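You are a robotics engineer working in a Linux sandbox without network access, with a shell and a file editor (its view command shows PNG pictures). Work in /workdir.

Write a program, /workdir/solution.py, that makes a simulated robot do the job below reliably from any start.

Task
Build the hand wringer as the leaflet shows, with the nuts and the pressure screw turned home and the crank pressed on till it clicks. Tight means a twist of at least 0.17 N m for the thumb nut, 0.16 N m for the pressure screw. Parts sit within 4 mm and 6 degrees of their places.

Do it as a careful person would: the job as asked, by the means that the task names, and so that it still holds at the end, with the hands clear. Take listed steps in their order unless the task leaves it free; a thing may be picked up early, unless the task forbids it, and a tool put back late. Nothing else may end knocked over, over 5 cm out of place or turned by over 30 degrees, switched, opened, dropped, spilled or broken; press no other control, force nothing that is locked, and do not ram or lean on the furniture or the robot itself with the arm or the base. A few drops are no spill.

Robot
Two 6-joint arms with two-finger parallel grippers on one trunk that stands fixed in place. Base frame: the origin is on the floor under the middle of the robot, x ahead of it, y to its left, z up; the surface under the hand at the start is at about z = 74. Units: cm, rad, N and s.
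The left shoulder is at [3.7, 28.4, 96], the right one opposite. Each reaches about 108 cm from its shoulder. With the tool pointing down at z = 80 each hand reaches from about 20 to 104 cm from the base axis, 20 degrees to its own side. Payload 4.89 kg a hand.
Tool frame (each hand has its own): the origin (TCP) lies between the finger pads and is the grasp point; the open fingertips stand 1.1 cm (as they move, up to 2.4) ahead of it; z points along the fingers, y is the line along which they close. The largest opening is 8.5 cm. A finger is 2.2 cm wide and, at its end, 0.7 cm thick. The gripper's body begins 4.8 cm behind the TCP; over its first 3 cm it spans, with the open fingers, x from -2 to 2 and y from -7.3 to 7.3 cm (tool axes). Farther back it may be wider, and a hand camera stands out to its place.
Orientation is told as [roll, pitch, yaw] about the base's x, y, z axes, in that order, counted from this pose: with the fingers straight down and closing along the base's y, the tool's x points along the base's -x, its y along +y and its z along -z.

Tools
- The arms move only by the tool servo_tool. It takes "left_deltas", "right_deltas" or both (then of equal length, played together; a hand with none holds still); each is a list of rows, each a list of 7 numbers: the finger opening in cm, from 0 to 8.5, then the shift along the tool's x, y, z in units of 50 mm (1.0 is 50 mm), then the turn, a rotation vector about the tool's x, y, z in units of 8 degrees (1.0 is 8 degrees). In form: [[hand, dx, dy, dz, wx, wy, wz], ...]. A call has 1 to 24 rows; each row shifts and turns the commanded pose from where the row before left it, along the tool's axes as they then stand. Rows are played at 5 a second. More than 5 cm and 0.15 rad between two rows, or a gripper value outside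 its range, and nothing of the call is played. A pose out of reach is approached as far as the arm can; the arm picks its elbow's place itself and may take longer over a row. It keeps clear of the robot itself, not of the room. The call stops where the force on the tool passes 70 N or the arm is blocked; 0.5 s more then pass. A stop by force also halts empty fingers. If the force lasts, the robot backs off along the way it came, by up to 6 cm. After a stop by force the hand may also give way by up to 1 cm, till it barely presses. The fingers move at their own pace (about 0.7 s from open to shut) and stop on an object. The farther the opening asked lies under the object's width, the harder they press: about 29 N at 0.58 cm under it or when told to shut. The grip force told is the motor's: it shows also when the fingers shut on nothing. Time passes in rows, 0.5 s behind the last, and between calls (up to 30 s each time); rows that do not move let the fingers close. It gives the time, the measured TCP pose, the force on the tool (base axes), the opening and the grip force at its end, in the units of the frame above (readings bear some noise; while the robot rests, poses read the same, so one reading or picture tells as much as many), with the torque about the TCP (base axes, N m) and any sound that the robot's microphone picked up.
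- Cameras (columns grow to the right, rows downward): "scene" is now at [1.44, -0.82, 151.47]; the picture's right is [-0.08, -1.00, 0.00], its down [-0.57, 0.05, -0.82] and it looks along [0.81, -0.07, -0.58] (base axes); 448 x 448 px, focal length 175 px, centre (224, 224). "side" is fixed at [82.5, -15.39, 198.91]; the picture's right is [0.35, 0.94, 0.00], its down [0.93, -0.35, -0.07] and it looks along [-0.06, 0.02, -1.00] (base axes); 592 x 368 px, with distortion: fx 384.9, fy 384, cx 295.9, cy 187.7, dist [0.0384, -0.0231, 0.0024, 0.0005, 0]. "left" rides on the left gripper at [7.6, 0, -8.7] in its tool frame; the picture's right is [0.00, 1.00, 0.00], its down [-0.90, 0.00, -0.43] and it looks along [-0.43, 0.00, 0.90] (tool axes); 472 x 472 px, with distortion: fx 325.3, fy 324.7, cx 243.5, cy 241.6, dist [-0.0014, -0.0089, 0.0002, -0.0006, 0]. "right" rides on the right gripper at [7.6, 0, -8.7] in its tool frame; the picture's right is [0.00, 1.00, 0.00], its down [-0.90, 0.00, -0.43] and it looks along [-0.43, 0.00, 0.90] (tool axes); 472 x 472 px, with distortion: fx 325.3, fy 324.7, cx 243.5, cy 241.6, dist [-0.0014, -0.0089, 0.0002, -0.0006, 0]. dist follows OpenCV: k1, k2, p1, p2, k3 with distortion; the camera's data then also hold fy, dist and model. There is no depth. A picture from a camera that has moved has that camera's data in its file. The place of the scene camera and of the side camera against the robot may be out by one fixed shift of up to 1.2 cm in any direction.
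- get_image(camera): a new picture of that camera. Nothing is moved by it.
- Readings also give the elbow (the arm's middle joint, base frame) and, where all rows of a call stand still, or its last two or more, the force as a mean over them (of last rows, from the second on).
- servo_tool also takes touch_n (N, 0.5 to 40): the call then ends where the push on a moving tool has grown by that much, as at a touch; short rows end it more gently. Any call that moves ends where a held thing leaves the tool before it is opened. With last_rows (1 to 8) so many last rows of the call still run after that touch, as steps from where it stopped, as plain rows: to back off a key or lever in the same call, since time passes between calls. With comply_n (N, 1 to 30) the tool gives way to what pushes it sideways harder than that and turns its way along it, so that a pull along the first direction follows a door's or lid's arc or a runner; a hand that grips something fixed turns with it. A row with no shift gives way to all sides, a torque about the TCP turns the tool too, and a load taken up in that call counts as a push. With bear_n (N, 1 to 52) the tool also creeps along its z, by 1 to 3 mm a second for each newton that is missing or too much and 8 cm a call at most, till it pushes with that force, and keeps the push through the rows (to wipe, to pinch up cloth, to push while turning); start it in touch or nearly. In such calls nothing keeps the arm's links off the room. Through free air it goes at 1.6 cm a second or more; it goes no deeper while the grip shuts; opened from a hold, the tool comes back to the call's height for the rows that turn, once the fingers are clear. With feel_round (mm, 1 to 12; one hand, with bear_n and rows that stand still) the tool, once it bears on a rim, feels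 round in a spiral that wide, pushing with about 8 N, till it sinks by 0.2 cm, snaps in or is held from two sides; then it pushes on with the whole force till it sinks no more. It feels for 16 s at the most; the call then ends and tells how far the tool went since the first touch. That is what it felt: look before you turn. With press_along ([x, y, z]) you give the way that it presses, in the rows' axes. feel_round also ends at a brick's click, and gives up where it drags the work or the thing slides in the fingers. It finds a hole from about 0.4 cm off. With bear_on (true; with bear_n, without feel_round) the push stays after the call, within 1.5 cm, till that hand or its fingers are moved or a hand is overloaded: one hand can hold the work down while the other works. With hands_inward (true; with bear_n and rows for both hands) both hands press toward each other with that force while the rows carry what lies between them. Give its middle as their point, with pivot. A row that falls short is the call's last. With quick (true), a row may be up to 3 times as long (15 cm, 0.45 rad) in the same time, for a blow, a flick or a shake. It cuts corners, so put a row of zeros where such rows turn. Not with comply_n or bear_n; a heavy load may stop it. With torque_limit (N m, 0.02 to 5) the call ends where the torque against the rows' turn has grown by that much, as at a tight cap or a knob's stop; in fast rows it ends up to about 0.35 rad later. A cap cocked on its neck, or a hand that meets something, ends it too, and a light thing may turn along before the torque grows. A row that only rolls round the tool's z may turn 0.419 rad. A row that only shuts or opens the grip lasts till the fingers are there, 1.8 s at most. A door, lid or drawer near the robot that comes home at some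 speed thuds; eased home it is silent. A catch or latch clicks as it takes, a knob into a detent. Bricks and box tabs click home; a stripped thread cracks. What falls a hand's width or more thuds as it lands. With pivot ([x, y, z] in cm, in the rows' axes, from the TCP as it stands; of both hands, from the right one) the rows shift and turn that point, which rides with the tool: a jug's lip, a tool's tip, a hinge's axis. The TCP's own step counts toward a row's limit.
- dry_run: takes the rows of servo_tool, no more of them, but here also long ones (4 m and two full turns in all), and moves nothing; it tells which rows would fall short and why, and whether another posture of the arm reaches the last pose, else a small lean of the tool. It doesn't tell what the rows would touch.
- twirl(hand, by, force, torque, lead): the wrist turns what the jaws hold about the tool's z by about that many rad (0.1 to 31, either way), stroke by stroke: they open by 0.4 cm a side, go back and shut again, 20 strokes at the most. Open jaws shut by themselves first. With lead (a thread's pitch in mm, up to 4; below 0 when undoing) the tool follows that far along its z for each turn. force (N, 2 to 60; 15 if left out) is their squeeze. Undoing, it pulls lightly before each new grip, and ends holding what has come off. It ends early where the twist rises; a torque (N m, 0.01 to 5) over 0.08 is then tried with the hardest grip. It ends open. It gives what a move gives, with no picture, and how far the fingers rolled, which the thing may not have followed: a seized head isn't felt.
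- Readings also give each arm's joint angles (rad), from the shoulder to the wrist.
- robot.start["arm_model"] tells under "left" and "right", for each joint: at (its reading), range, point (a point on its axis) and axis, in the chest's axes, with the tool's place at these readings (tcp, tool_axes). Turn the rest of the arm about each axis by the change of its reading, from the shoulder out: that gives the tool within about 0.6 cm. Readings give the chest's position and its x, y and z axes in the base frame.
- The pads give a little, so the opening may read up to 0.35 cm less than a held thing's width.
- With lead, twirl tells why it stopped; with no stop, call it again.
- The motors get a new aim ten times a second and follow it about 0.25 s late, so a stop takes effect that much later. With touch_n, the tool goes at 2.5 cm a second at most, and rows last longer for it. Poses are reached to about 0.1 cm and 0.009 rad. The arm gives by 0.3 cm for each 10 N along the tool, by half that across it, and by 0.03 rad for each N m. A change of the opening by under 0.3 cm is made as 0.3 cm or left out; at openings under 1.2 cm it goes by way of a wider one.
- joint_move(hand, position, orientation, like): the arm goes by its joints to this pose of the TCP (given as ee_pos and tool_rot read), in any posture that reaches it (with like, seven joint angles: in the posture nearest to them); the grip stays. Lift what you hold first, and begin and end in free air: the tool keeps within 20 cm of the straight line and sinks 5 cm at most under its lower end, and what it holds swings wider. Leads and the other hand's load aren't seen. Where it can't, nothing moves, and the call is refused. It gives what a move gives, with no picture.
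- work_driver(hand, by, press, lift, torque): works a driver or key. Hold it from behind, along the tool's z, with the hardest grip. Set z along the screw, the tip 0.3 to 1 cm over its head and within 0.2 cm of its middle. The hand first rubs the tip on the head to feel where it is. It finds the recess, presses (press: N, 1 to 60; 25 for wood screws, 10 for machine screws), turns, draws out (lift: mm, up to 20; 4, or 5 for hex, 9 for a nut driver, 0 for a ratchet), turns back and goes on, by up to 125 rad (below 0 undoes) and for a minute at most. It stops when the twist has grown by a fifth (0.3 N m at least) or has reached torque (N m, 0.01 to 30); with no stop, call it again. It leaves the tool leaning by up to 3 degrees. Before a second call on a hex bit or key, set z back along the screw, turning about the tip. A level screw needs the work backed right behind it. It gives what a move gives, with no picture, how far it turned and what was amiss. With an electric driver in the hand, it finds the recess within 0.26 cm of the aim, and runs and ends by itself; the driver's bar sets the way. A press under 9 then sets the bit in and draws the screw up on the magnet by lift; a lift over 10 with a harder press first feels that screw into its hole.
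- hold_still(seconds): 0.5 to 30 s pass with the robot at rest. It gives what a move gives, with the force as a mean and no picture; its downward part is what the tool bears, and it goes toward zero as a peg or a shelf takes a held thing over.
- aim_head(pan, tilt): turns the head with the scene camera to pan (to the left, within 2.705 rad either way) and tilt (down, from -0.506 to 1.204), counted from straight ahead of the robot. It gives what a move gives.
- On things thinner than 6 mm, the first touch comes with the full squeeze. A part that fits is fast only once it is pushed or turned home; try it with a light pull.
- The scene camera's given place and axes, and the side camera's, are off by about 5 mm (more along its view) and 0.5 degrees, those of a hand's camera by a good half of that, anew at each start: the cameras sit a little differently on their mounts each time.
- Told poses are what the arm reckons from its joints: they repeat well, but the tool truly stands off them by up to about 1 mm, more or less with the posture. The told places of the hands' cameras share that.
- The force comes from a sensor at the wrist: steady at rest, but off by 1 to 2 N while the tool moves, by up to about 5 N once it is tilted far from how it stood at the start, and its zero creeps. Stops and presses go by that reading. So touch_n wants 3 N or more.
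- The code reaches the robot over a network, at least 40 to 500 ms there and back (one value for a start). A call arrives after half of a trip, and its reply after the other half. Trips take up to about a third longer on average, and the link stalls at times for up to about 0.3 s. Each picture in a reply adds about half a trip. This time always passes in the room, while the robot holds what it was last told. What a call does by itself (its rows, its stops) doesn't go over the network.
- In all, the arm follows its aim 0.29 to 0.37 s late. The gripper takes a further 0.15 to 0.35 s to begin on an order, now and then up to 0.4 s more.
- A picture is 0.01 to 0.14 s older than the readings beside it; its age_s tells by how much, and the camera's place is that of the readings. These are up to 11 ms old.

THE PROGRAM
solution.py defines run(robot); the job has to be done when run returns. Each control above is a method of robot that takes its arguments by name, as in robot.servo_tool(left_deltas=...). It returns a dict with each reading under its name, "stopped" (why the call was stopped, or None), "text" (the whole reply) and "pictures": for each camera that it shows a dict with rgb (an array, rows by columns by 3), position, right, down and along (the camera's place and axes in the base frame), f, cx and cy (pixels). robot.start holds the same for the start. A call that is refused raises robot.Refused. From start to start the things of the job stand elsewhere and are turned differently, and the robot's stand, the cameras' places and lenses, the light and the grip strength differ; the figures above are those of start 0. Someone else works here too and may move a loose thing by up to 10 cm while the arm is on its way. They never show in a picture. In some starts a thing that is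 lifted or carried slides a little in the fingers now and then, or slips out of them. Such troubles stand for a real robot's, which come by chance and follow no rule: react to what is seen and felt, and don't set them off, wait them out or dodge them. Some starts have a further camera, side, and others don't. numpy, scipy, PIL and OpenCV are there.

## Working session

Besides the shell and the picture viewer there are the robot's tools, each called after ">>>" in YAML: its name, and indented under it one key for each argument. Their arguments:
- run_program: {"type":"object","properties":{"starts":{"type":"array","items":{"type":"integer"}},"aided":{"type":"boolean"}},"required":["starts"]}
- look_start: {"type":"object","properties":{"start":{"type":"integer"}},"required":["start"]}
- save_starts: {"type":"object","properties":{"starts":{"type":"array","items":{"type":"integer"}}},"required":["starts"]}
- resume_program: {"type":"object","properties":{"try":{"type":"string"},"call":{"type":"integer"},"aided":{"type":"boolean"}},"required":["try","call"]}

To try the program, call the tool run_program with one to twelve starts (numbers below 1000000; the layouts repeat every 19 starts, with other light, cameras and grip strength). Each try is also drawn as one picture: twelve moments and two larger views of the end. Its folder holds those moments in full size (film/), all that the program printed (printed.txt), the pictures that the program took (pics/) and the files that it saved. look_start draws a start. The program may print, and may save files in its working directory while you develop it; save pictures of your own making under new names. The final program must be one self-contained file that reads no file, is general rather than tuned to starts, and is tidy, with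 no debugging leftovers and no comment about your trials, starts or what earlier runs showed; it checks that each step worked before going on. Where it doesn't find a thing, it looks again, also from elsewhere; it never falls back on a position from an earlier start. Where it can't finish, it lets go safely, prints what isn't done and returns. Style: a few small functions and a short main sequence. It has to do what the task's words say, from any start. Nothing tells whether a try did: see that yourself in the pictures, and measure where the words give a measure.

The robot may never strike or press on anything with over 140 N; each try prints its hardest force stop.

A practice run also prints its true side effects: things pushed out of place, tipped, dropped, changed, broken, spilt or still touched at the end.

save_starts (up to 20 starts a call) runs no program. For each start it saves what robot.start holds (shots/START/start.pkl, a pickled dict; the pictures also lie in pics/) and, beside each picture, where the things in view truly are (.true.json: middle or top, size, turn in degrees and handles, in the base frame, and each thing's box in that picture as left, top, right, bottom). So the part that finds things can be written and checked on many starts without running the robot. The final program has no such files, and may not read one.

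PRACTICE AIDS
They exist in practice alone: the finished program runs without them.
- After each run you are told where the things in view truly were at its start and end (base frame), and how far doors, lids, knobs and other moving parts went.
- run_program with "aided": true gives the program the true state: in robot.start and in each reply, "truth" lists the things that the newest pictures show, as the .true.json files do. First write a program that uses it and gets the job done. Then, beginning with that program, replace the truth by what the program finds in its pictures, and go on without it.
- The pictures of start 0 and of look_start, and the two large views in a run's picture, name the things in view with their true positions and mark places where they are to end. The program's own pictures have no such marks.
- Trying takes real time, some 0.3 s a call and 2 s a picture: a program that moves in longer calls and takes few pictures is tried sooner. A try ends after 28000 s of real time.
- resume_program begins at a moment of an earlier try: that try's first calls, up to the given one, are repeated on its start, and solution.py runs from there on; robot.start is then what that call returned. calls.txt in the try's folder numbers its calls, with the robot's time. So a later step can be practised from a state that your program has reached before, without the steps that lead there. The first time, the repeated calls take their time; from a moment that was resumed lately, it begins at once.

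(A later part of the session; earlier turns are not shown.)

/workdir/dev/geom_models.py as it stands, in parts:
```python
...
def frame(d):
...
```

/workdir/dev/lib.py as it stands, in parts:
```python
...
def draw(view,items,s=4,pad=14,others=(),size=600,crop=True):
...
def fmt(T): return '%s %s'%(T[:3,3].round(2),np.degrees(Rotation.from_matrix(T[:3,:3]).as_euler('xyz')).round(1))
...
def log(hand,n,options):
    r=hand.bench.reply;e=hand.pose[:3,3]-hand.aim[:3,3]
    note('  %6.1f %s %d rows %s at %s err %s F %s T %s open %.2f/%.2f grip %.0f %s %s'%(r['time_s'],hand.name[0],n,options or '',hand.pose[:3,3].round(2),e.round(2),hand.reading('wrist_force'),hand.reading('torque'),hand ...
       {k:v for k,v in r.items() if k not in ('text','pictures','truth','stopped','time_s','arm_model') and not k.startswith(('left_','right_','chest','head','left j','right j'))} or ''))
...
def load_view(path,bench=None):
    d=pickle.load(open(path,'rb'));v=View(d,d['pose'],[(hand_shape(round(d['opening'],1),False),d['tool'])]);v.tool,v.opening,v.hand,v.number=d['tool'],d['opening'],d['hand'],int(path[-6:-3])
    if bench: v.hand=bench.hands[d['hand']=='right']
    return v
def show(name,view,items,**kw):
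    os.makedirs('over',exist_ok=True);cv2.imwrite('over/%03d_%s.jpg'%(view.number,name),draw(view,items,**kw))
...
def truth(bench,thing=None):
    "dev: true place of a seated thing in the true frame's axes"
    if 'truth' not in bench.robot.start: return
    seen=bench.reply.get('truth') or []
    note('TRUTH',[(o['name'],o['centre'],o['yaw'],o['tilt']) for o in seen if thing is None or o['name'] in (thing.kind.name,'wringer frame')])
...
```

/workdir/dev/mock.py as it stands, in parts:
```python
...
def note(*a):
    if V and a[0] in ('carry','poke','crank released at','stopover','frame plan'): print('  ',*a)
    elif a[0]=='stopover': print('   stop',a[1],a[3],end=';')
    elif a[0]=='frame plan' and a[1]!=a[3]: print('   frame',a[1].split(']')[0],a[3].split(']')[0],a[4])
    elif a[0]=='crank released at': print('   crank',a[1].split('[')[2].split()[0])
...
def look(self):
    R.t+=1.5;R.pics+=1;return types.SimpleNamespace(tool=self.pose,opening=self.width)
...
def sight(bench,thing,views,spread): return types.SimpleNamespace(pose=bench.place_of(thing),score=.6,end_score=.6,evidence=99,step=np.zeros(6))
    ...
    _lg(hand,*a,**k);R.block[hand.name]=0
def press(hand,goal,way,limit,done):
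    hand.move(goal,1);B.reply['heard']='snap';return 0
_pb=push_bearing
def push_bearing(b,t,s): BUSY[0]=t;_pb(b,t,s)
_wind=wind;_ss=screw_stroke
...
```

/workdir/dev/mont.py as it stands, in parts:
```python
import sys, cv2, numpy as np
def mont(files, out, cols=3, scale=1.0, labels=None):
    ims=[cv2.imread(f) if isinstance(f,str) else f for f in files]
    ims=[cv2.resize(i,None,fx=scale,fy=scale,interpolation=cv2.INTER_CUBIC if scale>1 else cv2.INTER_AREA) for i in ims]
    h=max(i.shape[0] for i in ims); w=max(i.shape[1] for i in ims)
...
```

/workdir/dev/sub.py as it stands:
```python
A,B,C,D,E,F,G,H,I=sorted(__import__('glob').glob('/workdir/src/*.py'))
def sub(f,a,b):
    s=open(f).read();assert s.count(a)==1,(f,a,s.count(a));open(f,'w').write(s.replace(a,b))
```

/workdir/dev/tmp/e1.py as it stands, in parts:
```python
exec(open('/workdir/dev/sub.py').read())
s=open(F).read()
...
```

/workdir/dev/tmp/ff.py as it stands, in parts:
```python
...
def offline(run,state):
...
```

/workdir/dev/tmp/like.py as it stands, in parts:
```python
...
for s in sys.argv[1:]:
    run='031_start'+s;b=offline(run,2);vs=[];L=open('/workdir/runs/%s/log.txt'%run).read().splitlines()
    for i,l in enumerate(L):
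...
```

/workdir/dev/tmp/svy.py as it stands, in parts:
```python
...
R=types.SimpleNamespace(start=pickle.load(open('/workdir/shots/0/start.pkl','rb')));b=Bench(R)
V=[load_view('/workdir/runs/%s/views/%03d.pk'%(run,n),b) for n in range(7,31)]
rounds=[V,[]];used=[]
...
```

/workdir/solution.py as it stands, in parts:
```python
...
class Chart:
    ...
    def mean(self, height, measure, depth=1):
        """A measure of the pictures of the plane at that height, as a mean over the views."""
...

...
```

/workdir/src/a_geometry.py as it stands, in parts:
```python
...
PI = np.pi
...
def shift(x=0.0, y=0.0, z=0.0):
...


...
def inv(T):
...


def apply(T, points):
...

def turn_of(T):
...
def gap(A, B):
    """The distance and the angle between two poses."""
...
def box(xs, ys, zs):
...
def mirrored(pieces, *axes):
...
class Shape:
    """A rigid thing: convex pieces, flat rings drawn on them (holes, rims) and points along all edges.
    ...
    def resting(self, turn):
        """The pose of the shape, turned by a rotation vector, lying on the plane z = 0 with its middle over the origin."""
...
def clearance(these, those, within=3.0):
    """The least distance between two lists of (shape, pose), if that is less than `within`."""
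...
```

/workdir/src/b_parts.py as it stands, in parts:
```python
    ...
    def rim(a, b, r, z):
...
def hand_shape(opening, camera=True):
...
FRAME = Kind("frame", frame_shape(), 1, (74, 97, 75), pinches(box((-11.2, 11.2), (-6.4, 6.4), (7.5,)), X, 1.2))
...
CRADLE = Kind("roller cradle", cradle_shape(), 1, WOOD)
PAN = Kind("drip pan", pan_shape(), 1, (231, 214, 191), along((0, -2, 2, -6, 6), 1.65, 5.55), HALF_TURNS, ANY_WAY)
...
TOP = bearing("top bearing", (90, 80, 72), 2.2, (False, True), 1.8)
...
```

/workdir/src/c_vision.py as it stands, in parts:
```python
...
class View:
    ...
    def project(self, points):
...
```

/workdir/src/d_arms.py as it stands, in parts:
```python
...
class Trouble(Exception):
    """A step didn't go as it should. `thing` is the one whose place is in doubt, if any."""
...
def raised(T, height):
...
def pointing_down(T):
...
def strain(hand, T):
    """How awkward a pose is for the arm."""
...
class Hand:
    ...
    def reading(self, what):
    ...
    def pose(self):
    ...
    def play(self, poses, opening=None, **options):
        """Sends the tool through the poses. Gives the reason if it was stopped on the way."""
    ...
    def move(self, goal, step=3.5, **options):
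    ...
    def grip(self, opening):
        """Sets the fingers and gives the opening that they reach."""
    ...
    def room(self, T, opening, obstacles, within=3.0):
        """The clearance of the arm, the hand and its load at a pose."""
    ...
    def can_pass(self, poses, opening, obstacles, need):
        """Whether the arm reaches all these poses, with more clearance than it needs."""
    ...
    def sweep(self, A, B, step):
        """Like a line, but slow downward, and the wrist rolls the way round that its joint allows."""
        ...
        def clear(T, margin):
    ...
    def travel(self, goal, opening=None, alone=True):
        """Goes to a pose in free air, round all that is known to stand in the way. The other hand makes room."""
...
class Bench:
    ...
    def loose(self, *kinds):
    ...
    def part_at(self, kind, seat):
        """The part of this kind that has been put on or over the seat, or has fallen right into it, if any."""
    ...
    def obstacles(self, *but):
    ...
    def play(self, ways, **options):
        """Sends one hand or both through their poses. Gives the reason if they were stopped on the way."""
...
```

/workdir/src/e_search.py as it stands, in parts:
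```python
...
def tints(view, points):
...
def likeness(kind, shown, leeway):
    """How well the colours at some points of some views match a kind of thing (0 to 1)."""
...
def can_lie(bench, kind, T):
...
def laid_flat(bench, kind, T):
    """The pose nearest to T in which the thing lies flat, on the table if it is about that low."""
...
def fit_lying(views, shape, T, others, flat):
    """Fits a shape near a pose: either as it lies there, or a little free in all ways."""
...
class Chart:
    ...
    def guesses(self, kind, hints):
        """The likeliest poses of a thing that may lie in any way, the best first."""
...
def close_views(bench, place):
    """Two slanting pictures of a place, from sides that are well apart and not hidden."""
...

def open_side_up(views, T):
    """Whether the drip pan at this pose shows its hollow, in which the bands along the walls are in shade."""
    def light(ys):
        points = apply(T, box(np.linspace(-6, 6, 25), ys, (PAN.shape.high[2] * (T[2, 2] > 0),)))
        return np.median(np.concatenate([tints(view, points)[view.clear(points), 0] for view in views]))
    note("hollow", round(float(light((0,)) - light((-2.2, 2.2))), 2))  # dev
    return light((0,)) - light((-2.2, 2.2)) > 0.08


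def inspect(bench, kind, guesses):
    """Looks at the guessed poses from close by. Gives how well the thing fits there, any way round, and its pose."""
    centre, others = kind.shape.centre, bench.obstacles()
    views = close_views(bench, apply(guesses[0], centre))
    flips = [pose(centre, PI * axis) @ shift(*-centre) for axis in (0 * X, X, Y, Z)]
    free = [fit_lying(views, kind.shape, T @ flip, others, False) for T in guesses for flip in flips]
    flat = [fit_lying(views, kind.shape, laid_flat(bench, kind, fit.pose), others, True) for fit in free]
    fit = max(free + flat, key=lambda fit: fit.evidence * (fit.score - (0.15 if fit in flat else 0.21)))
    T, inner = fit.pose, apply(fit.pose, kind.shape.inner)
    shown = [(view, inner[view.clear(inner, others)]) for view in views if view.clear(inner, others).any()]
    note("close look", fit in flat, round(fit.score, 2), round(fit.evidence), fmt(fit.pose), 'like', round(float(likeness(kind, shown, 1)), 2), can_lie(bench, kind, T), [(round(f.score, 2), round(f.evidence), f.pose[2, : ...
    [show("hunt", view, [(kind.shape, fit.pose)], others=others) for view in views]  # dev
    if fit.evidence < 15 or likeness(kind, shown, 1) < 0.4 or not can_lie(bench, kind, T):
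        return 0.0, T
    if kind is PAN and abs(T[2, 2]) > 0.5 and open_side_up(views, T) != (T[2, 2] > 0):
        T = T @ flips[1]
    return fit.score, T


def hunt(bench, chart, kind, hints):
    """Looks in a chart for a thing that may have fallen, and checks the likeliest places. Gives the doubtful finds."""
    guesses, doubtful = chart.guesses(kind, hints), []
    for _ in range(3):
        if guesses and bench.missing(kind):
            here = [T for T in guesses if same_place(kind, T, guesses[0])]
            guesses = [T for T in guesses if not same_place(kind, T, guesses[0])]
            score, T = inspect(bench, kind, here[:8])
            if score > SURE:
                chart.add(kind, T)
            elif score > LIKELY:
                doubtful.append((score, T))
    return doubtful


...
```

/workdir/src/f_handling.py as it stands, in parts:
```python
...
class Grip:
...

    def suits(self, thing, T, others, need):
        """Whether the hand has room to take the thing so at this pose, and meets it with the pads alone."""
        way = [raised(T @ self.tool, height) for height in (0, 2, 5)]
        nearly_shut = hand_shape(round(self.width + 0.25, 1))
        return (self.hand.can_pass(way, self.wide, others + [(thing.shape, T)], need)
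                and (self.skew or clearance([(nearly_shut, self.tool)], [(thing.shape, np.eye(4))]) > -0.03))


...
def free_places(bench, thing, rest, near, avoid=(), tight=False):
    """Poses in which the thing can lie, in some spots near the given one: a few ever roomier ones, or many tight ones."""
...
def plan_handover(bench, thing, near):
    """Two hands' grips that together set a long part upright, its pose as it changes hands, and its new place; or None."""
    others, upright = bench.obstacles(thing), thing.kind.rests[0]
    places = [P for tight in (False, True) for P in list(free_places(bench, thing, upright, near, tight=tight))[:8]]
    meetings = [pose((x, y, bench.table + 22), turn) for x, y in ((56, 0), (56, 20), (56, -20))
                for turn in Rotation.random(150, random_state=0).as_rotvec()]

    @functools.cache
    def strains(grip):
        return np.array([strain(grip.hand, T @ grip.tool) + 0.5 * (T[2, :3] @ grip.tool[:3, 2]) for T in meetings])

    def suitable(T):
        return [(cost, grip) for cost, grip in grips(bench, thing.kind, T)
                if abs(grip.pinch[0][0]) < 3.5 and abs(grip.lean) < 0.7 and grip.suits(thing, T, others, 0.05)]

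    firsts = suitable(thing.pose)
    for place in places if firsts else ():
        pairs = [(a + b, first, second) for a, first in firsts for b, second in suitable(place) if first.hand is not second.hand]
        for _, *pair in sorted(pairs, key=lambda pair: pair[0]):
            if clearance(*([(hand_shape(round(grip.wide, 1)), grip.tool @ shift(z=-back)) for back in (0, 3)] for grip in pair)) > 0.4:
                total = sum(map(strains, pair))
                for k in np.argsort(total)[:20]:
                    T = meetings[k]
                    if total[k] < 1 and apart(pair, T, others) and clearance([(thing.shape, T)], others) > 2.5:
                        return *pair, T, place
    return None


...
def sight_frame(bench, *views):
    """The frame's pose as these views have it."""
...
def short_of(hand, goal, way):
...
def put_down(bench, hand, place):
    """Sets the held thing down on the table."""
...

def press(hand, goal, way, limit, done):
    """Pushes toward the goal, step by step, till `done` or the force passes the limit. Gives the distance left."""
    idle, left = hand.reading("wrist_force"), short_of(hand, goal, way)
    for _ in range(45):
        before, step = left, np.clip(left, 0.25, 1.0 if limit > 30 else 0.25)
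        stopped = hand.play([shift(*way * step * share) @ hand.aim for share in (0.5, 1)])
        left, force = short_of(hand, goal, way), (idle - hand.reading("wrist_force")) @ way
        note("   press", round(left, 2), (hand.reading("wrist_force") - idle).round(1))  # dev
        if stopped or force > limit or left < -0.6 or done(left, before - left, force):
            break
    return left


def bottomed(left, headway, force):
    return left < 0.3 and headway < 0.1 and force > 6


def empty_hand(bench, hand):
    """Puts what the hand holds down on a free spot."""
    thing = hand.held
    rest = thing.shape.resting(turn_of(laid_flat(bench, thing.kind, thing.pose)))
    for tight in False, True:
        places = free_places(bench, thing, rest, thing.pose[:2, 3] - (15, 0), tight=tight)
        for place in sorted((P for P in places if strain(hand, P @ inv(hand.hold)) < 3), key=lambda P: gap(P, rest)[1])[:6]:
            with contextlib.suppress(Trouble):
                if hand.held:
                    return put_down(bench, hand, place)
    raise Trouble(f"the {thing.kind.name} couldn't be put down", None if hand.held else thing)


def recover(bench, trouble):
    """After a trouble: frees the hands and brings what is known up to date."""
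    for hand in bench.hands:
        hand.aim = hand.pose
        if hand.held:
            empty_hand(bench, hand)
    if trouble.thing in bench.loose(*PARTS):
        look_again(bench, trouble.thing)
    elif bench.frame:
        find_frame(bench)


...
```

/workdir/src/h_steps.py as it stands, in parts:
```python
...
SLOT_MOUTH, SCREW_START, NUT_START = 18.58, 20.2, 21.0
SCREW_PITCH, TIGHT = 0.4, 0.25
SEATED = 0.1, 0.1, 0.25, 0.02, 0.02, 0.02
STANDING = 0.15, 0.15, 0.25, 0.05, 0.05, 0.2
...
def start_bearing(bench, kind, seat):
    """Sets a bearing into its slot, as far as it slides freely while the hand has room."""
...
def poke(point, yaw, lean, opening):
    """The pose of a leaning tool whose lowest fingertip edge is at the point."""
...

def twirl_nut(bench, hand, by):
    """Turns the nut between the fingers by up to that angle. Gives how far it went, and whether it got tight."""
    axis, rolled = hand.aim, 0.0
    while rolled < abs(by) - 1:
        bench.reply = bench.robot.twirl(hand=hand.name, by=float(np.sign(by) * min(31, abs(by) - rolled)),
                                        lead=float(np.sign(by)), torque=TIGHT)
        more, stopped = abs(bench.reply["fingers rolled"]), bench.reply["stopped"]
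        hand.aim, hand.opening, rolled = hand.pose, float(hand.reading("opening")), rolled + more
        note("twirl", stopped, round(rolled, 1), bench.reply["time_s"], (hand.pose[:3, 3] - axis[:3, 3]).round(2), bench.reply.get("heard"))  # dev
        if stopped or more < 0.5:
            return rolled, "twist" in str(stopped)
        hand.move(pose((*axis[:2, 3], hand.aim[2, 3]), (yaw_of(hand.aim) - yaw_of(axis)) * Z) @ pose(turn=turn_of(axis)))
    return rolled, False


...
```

```bash
cd /workdir; cat > /tmp/e2.py <<'E'
exec(open('/workdir/dev/sub.py').read())
s=open(E).read()
a,b=s.index('def open_side_up('),s.index('def hunt(')
s=s[:a]+'''def open_side_up(views, T):
    """Whether what looks like an upright drip pan is one: then a shaded band runs round inside its bright rim."""
    def light(inset):
        x, y, z = PAN.shape.high - (inset, inset, 0)
        points = apply(T, np.vstack([box(np.linspace(-7, 7, 29), (-y, y), (z,)), box((-x, x), np.linspace(-1.5, 1.5, 13), (z,))]))
        return np.concatenate([tints(view, points)[:, 0] for view in views]).mean()
    note("hollow", round(float(light(0.17) - light(0.55)), 2))  # dev
    return light(0.17) - light(0.55) > 0.04


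def inspect(bench, kind, guesses):
    """Looks at the guessed poses from close by. Gives how well the thing fits there, any way round, and its pose."""
    centre, others = kind.shape.centre, bench.obstacles()
    views = close_views(bench, apply(guesses[0], centre))
    flips = [pose(centre, PI * axis) @ shift(*-centre) for axis in (0 * X, X, Y, Z)]
    free = [fit_lying(views, kind.shape, T @ flip, others, False) for T in guesses for flip in flips]
    flat = [fit_lying(views, kind.shape, laid_flat(bench, kind, fit.pose), others, True) for fit in free]
    fits = sorted(free + flat, key=lambda fit: -fit.evidence * (fit.score - (0.15 if fit in flat else 0.21)))
    if kind is PAN and views and abs(fits[0].pose[2, 2]) > 0.5:
        way_up = 1 if open_side_up(views, next(fit.pose for fit in fits if fit.pose[2, 2] > 0)) else -1
        fits = [fit for fit in fits if way_up * fit.pose[2, 2] > 0]
    fit = fits[0]
    T, inner = fit.pose, apply(fit.pose, kind.shape.inner)
    shown = [(view, inner[view.clear(inner, others)]) for view in views if view.clear(inner, others).any()]
    note("close look", fit in flat, round(fit.score, 2), round(fit.evidence), fmt(fit.pose), 'like', round(float(likeness(kind, shown, 1)), 2), can_lie(bench, kind, T), [(round(float(f.score), 2), round(f.evidence), f.pose[2, :3].round(1).tolist()) for fs in (free, flat) for k, f in enumerate(fs) if all(g.pose[2, :3] @ f.pose[2, :3] < .8 or g.score <= f.score for g in fs) and f.score > .25][:8])  # dev
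    [show("hunt", view, [(kind.shape, fit.pose)], others=others) for view in views]  # dev
    return fit.score * (fit.evidence > 15 and likeness(kind, shown, 1) > 0.4 and can_lie(bench, kind, T)), T


'''+s[b:]
open(E,'w').write(s)
sub(F,'''            if clearance(*([(hand_shape(round(grip.wide, 1)), grip.tool @ shift(z=-back)) for back in (0, 3)] for grip in pair)) > 0.4:
''','''            if clearance(*(grip.sweep() for grip in pair)) > 0.4:
''')
sub(F,'''    def suits(self''','''    def sweep(self):
        """The shapes and poses, in the part's axes, that the hand passes through as it takes the part."""
        stages = (self.wide, 3), (self.wide, 0), (self.width, 0)
        return [(hand_shape(round(opening, 1)), self.tool @ shift(z=-back)) for opening, back in stages]

    def suits(self''')
s=open(F).read()
a,b=s.index('def press('),s.index('def recover(')
s=s[:a]+'''def press(hand, goal, way, limit, done):
    """Pushes toward the goal, step by step, till `done` or the force passes the limit. Gives the distance left."""
    idle, left, force = hand.reading("wrist_force"), short_of(hand, goal, way), 0.0
    for _ in range(45):
        before, step = left, np.clip(min(left, (limit - force) / 25), 0.25, 1.0)
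        stopped = hand.play([shift(*way * step * share) @ hand.aim for share in (0.5, 1)])
        left, force = short_of(hand, goal, way), (idle - hand.reading("wrist_force")) @ way
        note("   press", round(left, 2), (hand.reading("wrist_force") - idle).round(1))  # dev
        if (stopped and "held" not in stopped) or force > limit or left < -0.6 or done(left, before - left, force):
            break
    return left


def bottomed(left, headway, force):
    return left < 0.3 and headway < 0.1 and force > 6


def empty_hand(bench, hand):
    """Puts what the hand holds down on a free spot: as it is held, or else as it hangs from a tool that points down."""
    thing, tool = hand.held, inv(hand.hold)
    rests = [thing.shape.resting(turn_of(laid_flat(bench, thing.kind, T @ hand.hold)))
             for T in (hand.pose, pointing_down(hand.pose))]
    for rest, tight in itertools.product((rest for rest in rests if (rest @ tool)[2, 2] < -0.35), (False, True)):
        places = free_places(bench, thing, rest, thing.pose[:2, 3] - (15, 0), tight=tight)
        for place in sorted((P for P in places if strain(hand, P @ tool) < 3), key=lambda P: gap(P, rest)[1])[:6]:
            with contextlib.suppress(Trouble):
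                if hand.held:
                    return put_down(bench, hand, place)
    raise Trouble(f"the {thing.kind.name} couldn't be put down", None if hand.held else thing)


'''+s[b:]
open(F,'w').write(s)
s=open(H).read()
a,b=s.index('def push_bearing('),s.index('def twirl_nut(')
s=s[:a]+'''def plan_poke(bench, thing, seat, opening, leans, need):
    """How the fingertips can push a bearing deepest.

    Gives the hand, the tool's pose in the frame's axes with the bearing on its seat, and the heights above that
    pose between which the hand has room.
    """
    heights, others, options = np.linspace(SLOT_MOUTH + 2.7 - seat[2, 3], 0, 40), bench.obstacles(thing), []
    for hand, yaw, lean in itertools.product(bench.hands, (PI / 2, -PI / 2), leans):
        groove = 0.6 if lean and thing.kind is not TOP else 0.0
        tool = seat @ poke((0, -0.2 * np.sign(yaw * lean), thing.shape.high[2] - groove), yaw, lean, opening)
        way = (raised(bench.frame.pose @ tool, height) for height in heights)
        way = list(itertools.takewhile(lambda T: hand.can_pass([T], opening, others, need), way))
        if way:
            cost = abs(lean) + strain(hand, way[0]) + strain(hand, way[-1]) + 0.01 * gap(hand.aim, way[0])[0]
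            options.append((3 * heights[len(way) - 1] + cost, hand, tool, heights[0], heights[len(way) - 1]))
    if not options:
        raise Trouble(f"no hand can get at the {thing.kind.name}")
    note("poke", [(o[1].name, fmt(o[2]), round(o[4], 1), len(options)) for o in [min(options, key=lambda option: option[0])]][0])  # dev
    return min(options, key=lambda option: option[0])[1:]


def push_bearing(bench, thing, seat, plan, wide, opening):
    """Comes down on a bearing with the fingers `wide`, sets them to the opening and pushes as far as planned."""
    (hand, tool, high, low), now = plan, thing.seat[2, 3] - seat[2, 3]
    hand.travel(raised(bench.frame.pose @ tool, high), wide)
    target = sight_frame(bench, hand.look()) @ tool
    hand.move(raised(target, now + 0.7), 0.5, touch_n=5)
    hand.grip(opening)
    left = press(hand, raised(target, low), -Z, 52, (lambda left, *_: left < 0.15) if low else bottomed)
    thing.seat = raised(seat, low + left * (left > 0.4))
    hand.move(raised(hand.pose, 1), 1.0)
    hand.grip(wide)
    sight(bench, thing, [hand.look()], SEATED)  # dev
    truth(bench, thing)  # dev
    hand.move(raised(target, high), 1.5)
    if abs(left) > 0.4:
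        raise Trouble(f"the {thing.kind.name} doesn't come to rest where it should")


def fit_bearing(bench, kind, seat):
    """Starts a bearing in its slot and pushes it down: first on its middle, then from either side of a post."""
    if not bench.part_at(kind, seat):
        start_bearing(bench, kind, seat)
    thing = bench.part_at(kind, seat)
    plan = plan_poke(bench, thing, seat, 1.3, (0, *STRADDLE_LEANS), 0.2)
    if thing.seat[2, 3] - seat[2, 3] > plan[3] + 0.8:
        push_bearing(bench, thing, seat, plan, 1.3, 1.3)
    plan = plan_poke(bench, thing, seat, 2.35, STRADDLE_LEANS, 0.0)
    if plan[3]:
        raise Trouble(f"no hand can push the {kind.name} home")
    push_bearing(bench, thing, seat, plan, 2.7, 2.17)


'''+s[b:]
open(H,'w').write(s)
sub(H,"SEATED = ","STRADDLE_LEANS = 1.0, -1.0, 1.12, -1.12\nSEATED = ")
E
python3 /tmp/e2.py; sed -i 's/^def push_bearing(b,t,s): BUSY\[0\]=t;_pb(b,t,s)/def push_bearing(b,t,*a): BUSY[0]=t;_pb(b,t,*a)/' dev/mock.py; python3 dev/mock.py 0 -v | grep -i "poke\|fail\|hit\|sim\|slow\|Error" | cut -c1-150
```

```text
   poke ('right', '[11.2  -0.   11.25] [-180.    0.  -90.]', np.float64(8.1), 3)
   poke ('right', '[11.2  -1.24 10.43] [180.   57.3 -90. ]', np.float64(0.0), 2)
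   poke ('right', '[-11.2   -1.27  10.45] [180.   57.3 -90. ]', np.float64(10.3), 8)
   poke ('right', '[-11.2   -1.24  10.43] [180.   57.3 -90. ]', np.float64(0.0), 8)
   poke ('right', '[11.2 -0.  15.1] [-180.    0.  -90.]', np.float64(4.1), 3)
   poke ('right', '[11.2  -1.24 14.28] [180.   57.3 -90. ]', np.float64(0.0), 2)
   poke ('left', '[-11.2   -1.27  14.3 ] [180.   57.3 -90. ]', np.float64(6.4), 8)
   poke ('left', '[-11.2   -1.24  14.28] [180.   57.3 -90. ]', np.float64(0.0), 8)
   poke ('right', '[11.2  -0.   17.35] [-180.    0.  -90.]', np.float64(1.8), 3)
   poke ('right', '[11.2  -1.24 17.13] [180.   57.3 -90. ]', np.float64(0.0), 2)
   poke ('right', '[-11.2   -1.27  17.15] [180.   57.3 -90. ]', np.float64(3.3), 8)
   poke ('right', '[-11.2   -1.24  17.13] [180.   57.3 -90. ]', np.float64(0.0), 8)
   slow leaf spring 21
   slow setting the frame within reach 15
   sim 1964 calls 473 pics 114 cpu 72
```

```bash
cd /workdir; for r in 27 37 30 26; do echo == $r; grep -n "^poke\|^   press\|^TROUBLE\|^TRUTH\|^=====" runs/032_start$r/log.txt | awk -F: '{print $2}' | python3 -c "
import sys,re
cur=[]
for l in sys.stdin:
    l=l.strip()
    if l.startswith('poke'): cur=[l[:12]]
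    elif l.startswith('press'): 
        g=l.replace('[',' ').replace(']',' ').split();cur.append('%.1f:%.0f,%.0f,%.0f'%tuple(map(float,g[1:5])))
    elif l.startswith('TRUTH'): cur.append(re.sub(r'[a-z\x27]+','',l)[5:140])
    elif l.startswith('TROUBLE') and 'rest' in l: print(' '.join(cur))
"; done
```

```text
== 27
poke right [ 11.5:-1,0,7 10.9:4,2,17 10.3:2,2,25 10.2:0,2,43 9.6:-5,0,4  [( , [71.6, -22.2, 84.9], -177.0, 0), ( , [82.8, -21.6, 91.6], -177.0, 5), ( , [60.4, -22.8, 81.9], -177.0, 0)]
poke right [ 9.6:-1,-0,10 9.1:-2,0,20 8.1:-2,1,21 7.1:0,0,19 6.8:-1,-3,4  [( , [71.6, -22.2, 84.9], -177.0, 0), ( , [82.8, -21.6, 88.8], -177.0, 5), ( , [60.4, -22.8, 81.9], -177.0, 0)]
poke right [ 9.7:-0,0,9 9.2:-0,0,19 8.9:-0,-0,2  [( , [71.6, -22.2, 84.9], -177.0, 0), ( , [60.5, -22.7, 84.7], 3.0, 0), ( , [82.6, -21.6, 93.8], -177.0, 10)]
poke right [ 8.9:-0,0,9 8.8:-2,2,29 8.7:-2,1,51 8.7:0,-2,4  [( , [71.6, -22.2, 84.9], -177.0, 0), ( , [60.5, -22.7, 84.7], 3.0, 0), ( , [82.6, -21.6, 93.7], -177.0, 9)]
poke right [ 8.8:-0,0,10 8.7:-3,1,30 8.7:-3,2,51 8.7:-2,-0,5  [( , [71.6, -22.2, 84.9], -177.0, 0), ( , [60.5, -22.7, 84.7], 3.0, 0), ( , [82.6, -21.6, 93.7], -177.0, 8)]
poke right [ 8.8:-2,-1,11 8.7:-4,-1,32 8.6:-4,0,53 8.6:1,-0,4  [( , [71.6, -22.2, 84.9], -177.0, 0), ( , [60.5, -22.7, 84.7], 3.0, 0), ( , [82.7, -21.6, 93.6], -177.0, 7)]
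poke right [ 8.7:-0,0,9 8.6:-2,1,30 8.5:-3,2,53 8.6:-1,-0,6  [( , [71.6, -22.2, 84.9], -177.0, 0), ( , [60.5, -22.7, 84.7], 3.0, 0), ( , [82.7, -21.6, 93.5], -177.0, 6)]
poke right [ 8.6:-1,0,10 8.5:-2,1,30 8.5:-2,2,52 8.4:-2,-1,6  [( , [71.6, -22.2, 84.9], -177.0, 0), ( , [60.5, -22.7, 84.7], 3.0, 0), ( , [82.7, -21.6, 93.4], -177.0, 6)]
== 37
poke left [- 9.7:-0,0,7 9.5:2,0,23 8.4:1,-1,23 8.0:0,-2,35 8.0:0,-4,53 5.9:0,-6,32 5.9:1,-7,53 5.9:-1,-1,5  [( , [68.4, 1.5, 84.9], -96.0, 0), ( , [67.3, -9.6, 84.8], 84.0, 1), ( , [69.5, 12.6, 90.7], 84.0, 2)]
== 30
poke right [ 11.5:0,-0,7 10.8:2,6,12 9.9:0,8,15 9.7:1,7,32 9.7:3,7,53 9.7:-0,2,4  [( , [71.2, -12.6, 84.9], -89.0, 0), ( , [56.5, -16.7, 74.9], -177.0, 0), ( , [71.4, -23.8, 91.7], 91.0, 2)]
== 26
poke left [- 11.6:-0,0,7 11.2:1,1,19 10.3:1,1,20 9.3:1,1,21 8.3:2,1,21 7.3:3,0,22 6.3:4,1,21 5.2:0,1,20 4.0:4,-1,13 3.6:2,-3,30 2.9:-3,2,3  [( , [74.3, 2.2, 84.9], -88.0, 0), ( , [74.7, -8.9, 81.9], -88.0, 1), ( , [73.8, 13.4, 84.9], 92.0, 5)]
poke right [ 3.0:0,-1,11 2.7:2,-3,24 1.6:-0,1,0  [( , [74.3, 2.2, 84.9], -88.0, 0), ( , [74.7, -8.9, 81.9], -88.0, 1), ( , [73.8, 13.4, 83.5], 92.0, 5)]
```

```bash
cd /workdir; cat > /tmp/e3.py <<'E'
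exec(open('/workdir/dev/sub.py').read())
s=open(H).read()
a,b=s.index('def plan_poke('),s.index('def twirl_nut(')
s=s[:a]+'''def plan_poke(bench, thing, seat, opening, lowest):
    """How the fingertips can push a bearing deepest, though not below the height `lowest` in the frame.

    Gives the hand, the tool's pose in the frame's axes with the bearing on its seat, and the heights above that
    pose between which the hand has room.
    """
    others, options = bench.obstacles(thing), []
    for hand, yaw, lean in itertools.product(bench.hands, (PI / 2, -PI / 2), (0, 1.0, -1.0, 1.12, -1.12)):
        top = thing.shape.high[2] - (0.6 if lean and thing.kind is not TOP else 0.0)
        tool = seat @ poke((0, -0.2 * np.sign(yaw * lean), top), yaw, lean, opening)
        heights = np.linspace(SLOT_MOUTH + 2.7 - seat[2, 3], max(0, lowest - top - seat[2, 3]), 40)
        way = (raised(bench.frame.pose @ tool, height) for height in heights)
        way = list(itertools.takewhile(lambda T: hand.can_pass([T], opening, others, 0.14), way))
        if way:
            cost = 0.3 * abs(lean) + strain(hand, way[0]) + strain(hand, way[-1]) + 0.01 * gap(hand.aim, way[0])[0]
            options.append((3 * heights[len(way) - 1] + cost, hand, tool, heights[0], heights[len(way) - 1]))
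    if not options:
        raise Trouble(f"no hand can get at the {thing.kind.name}")
    return min(options, key=lambda option: option[0])[1:]


def push_bearing(bench, thing, seat, wide, opening, lowest=0.0):
    """Comes down on a bearing with the fingers `wide`, sets them to the opening and pushes it as deep as they can."""
    hand, tool, high, low = plan_poke(bench, thing, seat, wide, lowest)
    now = thing.seat[2, 3] - seat[2, 3]
    if low and now < low + 0.5:
        return
    note("poke", hand.name, opening, fmt(tool), round(now, 1), round(low, 1))  # dev
    hand.travel(raised(bench.frame.pose @ tool, high), wide)
    target = sight_frame(bench, hand.look()) @ tool
    hand.move(raised(target, now + 0.7), 0.5, touch_n=5)
    hand.grip(opening)
    left = press(hand, raised(target, low), -Z, 52, (lambda left, *_: left < 0.15) if low else bottomed)
    thing.seat = raised(seat, low + left * (left > 0.4))
    hand.move(raised(hand.pose, 1), 1.0)
    hand.grip(wide)
    sight(bench, thing, [hand.look()], SEATED)  # dev
    truth(bench, thing)  # dev
    hand.move(raised(target, high), 1.5)
    if abs(left) > 0.4:
        raise Trouble(f"the {thing.kind.name} doesn't come to rest where it should")


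def fit_bearing(bench, kind, seat):
    """Starts a bearing in its slot and pushes it down: first on its middle, then with a post between the fingers."""
    if not bench.part_at(kind, seat):
        start_bearing(bench, kind, seat)
    thing = bench.part_at(kind, seat)
    push_bearing(bench, thing, seat, 1.3, 1.3)
    push_bearing(bench, thing, seat, 2.3, 2.3, 17.0)
    push_bearing(bench, thing, seat, 2.7, 2.17)
    if thing.seat[2, 3] > seat[2, 3] + 0.1:
        raise Trouble(f"no hand can push the {kind.name} home")


'''+s[b:]
open(H,'w').write(s)
sub(H,"STRADDLE_LEANS = 1.0, -1.0, 1.12, -1.12\n","")
E
python3 /tmp/e3.py; python3 dev/mock.py 0 -v | grep -i "poke\|fail\|hit\|sim\|slow\|Error" | cut -c1-150; cat /tmp/svy.txt | tail -n +8 | cut -c1-200
```

```text
   poke right 1.3 [11.2  -0.   11.25] [-180.    0.  -90.] 11.6 6.6
   poke right 2.17 [11.2  -1.22 10.42] [180.   57.3 -90. ] 6.6 0.0
   poke right 1.3 [-11.2   -1.27  10.45] [180.   57.3 -90. ] 11.6 9.9
   poke right 2.17 [-11.2   -1.22  10.42] [180.   57.3 -90. ] 9.9 0.0
   poke right 1.3 [11.2 -0.  15.1] [-180.    0.  -90.] 9.7 2.5
   poke right 2.17 [11.2  -1.22 14.27] [180.   57.3 -90. ] 2.5 0.0
   poke left 1.3 [-11.2   -1.27  14.3 ] [180.   57.3 -90. ] 9.7 6.1
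   poke left 2.3 [-11.2   -1.24  14.28] [180.   57.3 -90. ] 6.1 5.0
   poke left 2.17 [-11.2   -1.22  14.27] [180.   57.3 -90. ] 5.0 0.0
   poke right 1.3 [11.2  -0.   17.35] [-180.    0.  -90.] 5.9 0.2
   poke right 2.17 [11.2  -1.22 17.12] [180.   57.3 -90. ] 0.2 0.0
   poke right 1.3 [-11.2   -1.27  17.15] [180.   57.3 -90. ] 5.9 3.3
   poke right 2.3 [-11.2   -1.24  17.13] [180.   57.3 -90. ] 3.3 2.1
   poke right 2.17 [-11.2   -1.22  17.12] [180.   57.3 -90. ] 2.1 0.0
   slow leaf spring 16
   sim 1996 calls 487 pics 118 cpu 67
024_start7 (0.59, '[79.  1. 74.] [0.  0.  0.2]')  [1.19 1.1  1.06] [1.08 1.07 1.08] [] MISS [] [(0.32, 'leaf spring'), (0.37, 'top bearing')] cpu 40
024_start8 (0.63, '[ 73.8 -19.   74. ] [ 0.   0.  -0.1]')  [1.13 1.12 1.14] [0.96 0.95 0.98] [] MISS [] [(0.45, 'thumb nut'), (0.46, 'bronze bearing')] cpu 40
024_start9 (0.66, '[78.8  1.  74. ] [ 0.   0.  -0.1]')  [1.18 1.14 1.12] [1.18 1.15 1.16] [] MISS [] [(0.35, 'frame'), (0.39, 'thumb nut')] cpu 36
025_start11 (0.6, '[ 78.8 -14.   74. ] [ 0.   0.  -0.1]')  [1.1  1.11 1.13] [1.16 1.18 1.22] [] MISS [] [(0.42, 'pressure screw'), (0.44, 'frame')] cpu 33
025_start12 (0.56, '[ 89.  -18.8  74. ] [ 0.   0.  -0.1]')  [1.18 1.12 1.06] [1.11 1.11 1.09] [] MISS [] [(0.41, 'drive roller'), (0.44, 'thumb nut')] cpu 31
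025_start13 (0.57, '[ 84.  -18.8  74. ] [ 0.   0.  -0.1]')  [1.14 1.11 1.09] [0.99 0.97 0.99] [] MISS [] [(0.29, 'drive roller'), (0.36, 'thumb nut')] cpu 43
025_start14 (0.52, '[94. -9. 74.] [ 0.   0.  -0.1]')  [0.98 0.97 0.97] [1.07 1.04 1.04] [] MISS [] [(0.39, 'drive roller'), (0.42, 'top bearing')] cpu 46
025_start15 (0.58, '[ 88.8 -14.   74. ] [0.  0.  0.2]')  [1.03 1.03 1.02] [1.32 1.24 1.21] [] MISS [] [(0.42, 'middle bearing'), (0.45, 'frame')] cpu 45
025_start16 (0.61, '[ 84.  -13.8  74. ] [0.  0.  0.2]')  [1.09 1.06 1.07] [1.02 1.01 1.04] [] MISS [] [(0.42, 'middle bearing'), (0.44, 'bronze bearing')] cpu 39
025_start17 (0.62, '[89. -4. 74.] [ 0.   0.  -0.1]')  [1.   0.99 0.99] [1.25 1.14 1.11] [] MISS [] [(0.45, 'top bearing'), (0.47, 'thumb nut')] cpu 27
025_start18 (0.69, '[73.8  1.  74. ] [ 0.   0.  -0.1]')  [1.19 1.18 1.2 ] [1.22 1.24 1.29] [] MISS [] [(0.4, 'thumb nut'), (0.45, 'frame')] cpu 29
025_start2 (0.64, '[ 78.8 -19.   74. ] [ 0.   0.  -0.1]')  [0.95 0.98 0.98] [1.06 1.05 1.  ] [] MISS [] [(0.4, 'top roller'), (0.43, 'pressure screw')] cpu 40
032_start21 (0.63, '[ 78.8 -19.   74. ] [ 0.   0.  -0.1]')  [1.13 1.14 1.16] [1.24 1.25 1.28] [] MISS [] [(0.4, 'thumb nut'), (0.41, 'drive roller')] cpu 42
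032_start25 (0.65, '[ 73.8 -19.   74. ] [0.  0.  0.2]')  [1.16 1.17 1.18] [1.12 1.11 1.14] [] MISS [] [(0.33, 'thumb nut'), (0.4, 'drive roller')] cpu 43
```

```bash
cd /workdir; cat > /tmp/e4.py <<'E'
exec(open('/workdir/dev/sub.py').read())
sub(H,'''            options.append((3 * heights[len(way) - 1] + cost, hand, tool, heights[0], heights[len(way) - 1]))
''','''            low = heights[len(way) - 1] + 0.3 * (len(way) < len(heights))
            options.append((3 * low + cost, hand, tool, heights[0], low))
''')
sub(H,'''    left = press(hand, raised(target, low), -Z, 52, (lambda left, *_: left < 0.15) if low else bottomed)
''','''    left = press(hand, raised(target, low), -Z, 52, lambda *state: bottomed(*state) or (low and state[0] < 0.15))
''')
E
python3 /tmp/e4.py; cat > /tmp/p.py <<'E'
exec(open('/workdir/dev/lib.py').read())
seat=shift(-11.2,0,7)
for o in 2.3,2.4,2.7:
  for lean in 1.0,1.12:
    tool=seat@poke((0,-.2,1.2),PI/2,lean,o)
    print(o,lean,[round(float(clearance([(hand_shape(o),raised(tool,h))],[(FRAME.shape,np.eye(4))])),2) for h in np.arange(14,-.1,-1)])
E
python3 /tmp/p.py
```

```text
2.3 1.0 [1.43, 0.93, 0.85, 0.85, 0.35, 0.15, 0.15, 0.15, 0.15, 0.12, 0.12, 0.12, 0.12, 0.11, 0.11]
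2.3 1.12 [1.32, 0.85, 0.85, 0.75, 0.24, 0.15, 0.15, 0.15, 0.15, 0.15, 0.15, 0.15, 0.15, 0.15, 0.15]
2.4 1.0 [1.47, 0.93, 0.9, 0.9, 0.4, 0.2, 0.2, 0.2, 0.2, 0.16, 0.15, 0.15, 0.15, 0.15, 0.15]
2.4 1.12 [1.32, 0.9, 0.9, 0.75, 0.24, 0.2, 0.2, 0.2, 0.2, 0.2, 0.2, 0.2, 0.2, 0.2, 0.2]
2.7 1.0 [1.54, 1.05, 1.05, 0.91, 0.46, 0.35, 0.35, 0.35, 0.33, 0.26, 0.25, 0.25, 0.25, 0.25, 0.25]
2.7 1.12 [1.32, 1.05, 1.05, 0.82, 0.35, 0.35, 0.35, 0.35, 0.35, 0.33, 0.33, 0.33, 0.33, 0.33, 0.33]
```

```bash
cd /workdir; sed -i 's/hand.can_pass(\[T\], opening, others, 0.14)/hand.can_pass([T], opening, others, 0.1)/' src/h_steps.py; grep -n "found thumb nut\|close look\|TEST.*nut" runs/03*/log.txt runs/029*/log.txt | grep -v "^[^:]*:[0-9]\{2\}:\|:1[01][0-9]:" | grep "nut" | cut -c1-190 | head -40
```

```text
runs/031_start0/log.txt:158:TEST laid 2 thumb nut [ 64.  -62.8  75.5] [-180.    0. -135.] [ 64.  -62.8  74.8] truth []
runs/031_start0/log.txt:176:found thumb nut [ 64.   -62.82  75.49] [ 180.    -0.  -164.1]
runs/031_start0/log.txt:177:TEST refound thumb nut [ 64.   -62.82  75.49] [ 180.    -0.  -164.1] [ 64.  -62.8  74.7] truth []
runs/031_start0/log.txt:215:TEST laid 0 thumb nut [ 64.  -62.8  74. ] [   0.    0. -135.] [ 64.  -62.8  74.8] truth []
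runs/031_start1/log.txt:403:found thumb nut [55.63  2.54 75.79] [ 175.    -2.5 -175.9]
runs/031_start1/log.txt:404:TEST tossed thumb nut [55.63  2.54 75.79] [ 175.    -2.5 -175.9] [55.6  2.6 75. ] truth []
runs/031_start1/log.txt:445:TEST laid 0 thumb nut [49.9   5.11 74.  ] [  0.   0. 135.] [49.9  5.1 74.8] truth []
runs/031_start16/log.txt:278:found thumb nut [ 67.87 -25.6   73.98] [  0.    0.  -17.4]
runs/031_start16/log.txt:279:TEST tossed thumb nut [ 67.87 -25.6   73.98] [  0.    0.  -17.4] [ 67.9 -25.6  74.7] truth []
runs/031_start17/log.txt:600:found thumb nut [ 56.24 -11.03  76.59] [ 90.    0.  -50.4]
runs/031_start17/log.txt:601:TEST tossed thumb nut [ 56.24 -11.03  76.59] [ 90.    0.  -50.4] [ 55.7 -11.5  76.6] truth []
runs/031_start17/log.txt:661:found thumb nut [66.59 -1.58 76.83] [  90.    -0.  -132.8]
runs/031_start17/log.txt:690:found thumb nut [62.07 10.73 76.54] [-180.    -0.  -141.3]
runs/031_start17/log.txt:728:TEST laid 0 thumb nut [59.9   5.95 74.  ] [ 0.  0. 90.] [59.9  6.  74.8] truth []
runs/031_start4/log.txt:291:found thumb nut [ 64.89 -37.4   75.49] [180.   -0.  -82.5]
runs/031_start4/log.txt:292:TEST tossed thumb nut [ 64.89 -37.4   75.49] [180.   -0.  -82.5] [ 64.9 -37.4  74.7] truth []
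runs/031_start4/log.txt:330:TEST laid 0 thumb nut [ 64.92 -36.92  74.  ] [  0.   0. -90.] [ 64.9 -36.9  74.8] truth []
runs/031_start5/log.txt:422:found thumb nut [64.16 32.2  75.14] [   0.    -0.  -179.1]
runs/031_start5/log.txt:423:TEST tossed thumb nut [64.16 32.2  75.14] [   0.    -0.  -179.1] [64.2 32.2 75.9] truth []
runs/031_start5/log.txt:444:TEST laid 0 thumb nut [60.2 29.  74. ] [  0.   0. 180.] [60.2 29.  74.8] truth []
runs/031_start6/log.txt:160:TEST laid 2 thumb nut [46.  37.  75.5] [180.   0. -90.] [46.  37.  74.8] truth []
runs/031_start6/log.txt:178:found thumb nut [45.94 36.93 75.51] [-180.    -0.    74.6]
runs/031_start6/log.txt:179:TEST refound thumb nut [45.94 36.93 75.51] [-180.    -0.    74.6] [45.9 36.9 74.8] truth []
runs/031_start6/log.txt:205:found thumb nut [46.08 29.29 75.5 ] [-180.     0.    -0.5]
runs/031_start6/log.txt:241:TEST laid 0 thumb nut [46. 29. 74.] [  0.   0. 135.] [46.  29.  74.8] truth []
runs/031_start7/log.txt:410:found thumb nut [61.21 35.45 74.79] [ -28.6   25.2 -129.6]
runs/031_start7/log.txt:411:TEST tossed thumb nut [61.21 35.45 74.79] [ -28.6   25.2 -129.6] [61.3 35.  75.4] truth [([61.5, 35.1, 75.1], -11.0, 37)]
runs/031_start7/log.txt:432:TEST laid 0 thumb nut [52.2 36.  74. ] [  0.   0. 180.] [52.2 36.  74.8] truth [([52.2, 36.0, 74.7], -75.0, 0)]
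runs/032_start19/log.txt:791:found thumb nut [ 63.   -39.73  73.95] [ -0.    0.  -59.3]
runs/032_start25/log.txt:882:found thumb nut [57.62 -7.52 75.28] [ 172.8   -5.9 -106. ]
runs/032_start26/log.txt:887:found thumb nut [88.82 11.55 76.94] [-110.2    4.8   91.8]
runs/032_start26/log.txt:977:found thumb nut [88.92 11.59 76.67] [109.3  -5.2 -88.5]
runs/032_start26/log.txt:1040:found thumb nut [87.58 36.74 77.09] [-115.3  -29.2  106.7]
runs/032_start26/log.txt:1123:found thumb nut [87.57 36.73 77.12] [-115.3  -29.3  107. ]
runs/032_start26/log.txt:1219:found thumb nut [85.69 36.63 76.48] [-69.   30.3 -74.7]
runs/032_start26/log.txt:1451:found thumb nut [85.73 36.61 76.54] [ 67.1 -30.  106.5]
runs/032_start33/log.txt:884:found thumb nut [67.21 17.84 74.  ] [   0.    -0.  -105.1]
runs/032_start37/log.txt:835:found thumb nut [50.27 18.62 74.02] [ 0.   0.  48.6]
runs/029_start10/log.txt:583:found thumb nut 0.44 [76.57 -7.1  73.99] [-0.   0.   1.3]
runs/029_start10/log.txt:584:found thumb nut 0.43 [ 74.87 -12.11  73.99] [ -0.   0. -39.]
```

```bash
cd /workdir; cat > /tmp/p.py <<'E'
exec(open('/workdir/dev/lib.py').read())
def before(run,line,k=2):
    L=open('runs/%s/log.txt'%run).read().splitlines()
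    return [int(x.split()[1]) for x in L[:line] if x.startswith('  view')][-k:]
cases=[('032_start26',[141,142,171,172,251,252],(66.25,26.66,75.22)),('031_start17',before('031_start17',600,4)+before('031_start17',661),None)]
rows=[]
for run,ns,p in cases:
    r=[]
    for k,n in enumerate(ns):
        v=load_view('runs/%s/views/%03d.pk'%(run,n));q=p or ((55.7,-11.5,76.6) if k<4 else (66.2,-1.2,76.8))
        uv=v.project(np.array(q,float));d=np.linalg.norm(v.pose[:3,3]-q);h=325*3.5/d
        im=cv2.warpAffine(v.rgb[:,:,::-1],np.array([[100/h,0,100-uv[0]*100/h],[0,100/h,100-uv[1]*100/h]]),(200,200),flags=cv2.INTER_CUBIC)
        im=cv2.rotate(im,cv2.ROTATE_180);cv2.putText(im,'%d d%d'%(n,d),(3,15),0,.5,(255,255,255));r.append(im)
    rows.append(np.hstack(r))
cv2.imwrite('/tmp/a.png',np.vstack(rows))
E
python3 /tmp/p.py
```

```text
(no output)
```

View /tmp/a.png

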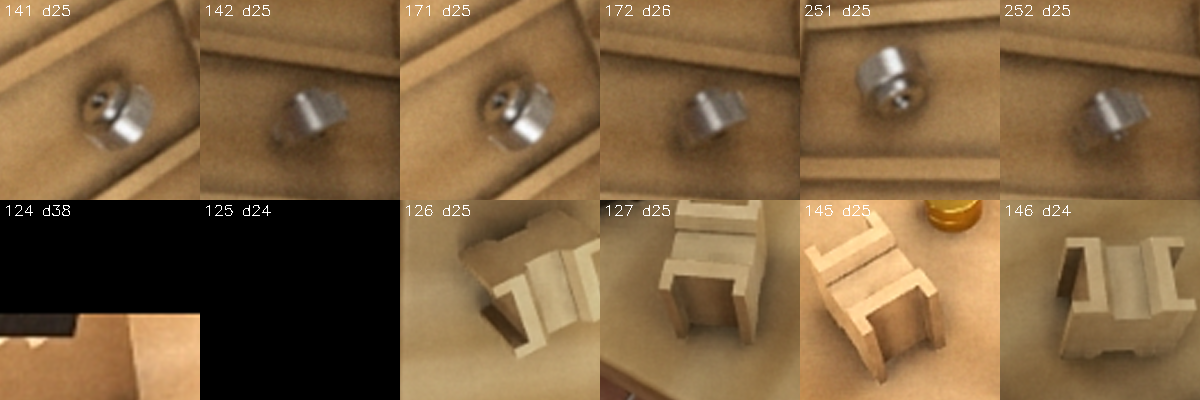

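```bash
cd /workdir; cat > /tmp/p.py <<'E'
exec(open('/workdir/dev/tmp/ff.py').read().split("if __name__")[0])
b=offline('032_start26',18);c=b.loose(CRADLE)[0];print(fmt(c.pose))
new=Shape(mirrored([box((-5.2, 5.2), (2.35, 3.15), (0, 0.8))],1)+mirrored([box((5.1, 6.5), (-6.1, 6.1), (0, 0.8))]+[box((5.1,6.5),(y-.35,y+.35),(0,2.6)) for y in (-5.5,0,5.5)],0),step=.25)
ims=[]
for n in range(137,143):
    v=load_view('runs/032_start26/views/%03d.pk'%n,b)
    if v.clear(apply(c.pose,new.corners)).mean()>.7: ims.append(cv2.resize(draw(v,[(new,c.pose)],size=520),(520,520)))
cv2.imwrite('/tmp/a.png',np.hstack(ims[-3:]))
E
python3 /tmp/p.py
```

```text
[65.53 25.79 74.  ] [  0.    0.  177.8]
```

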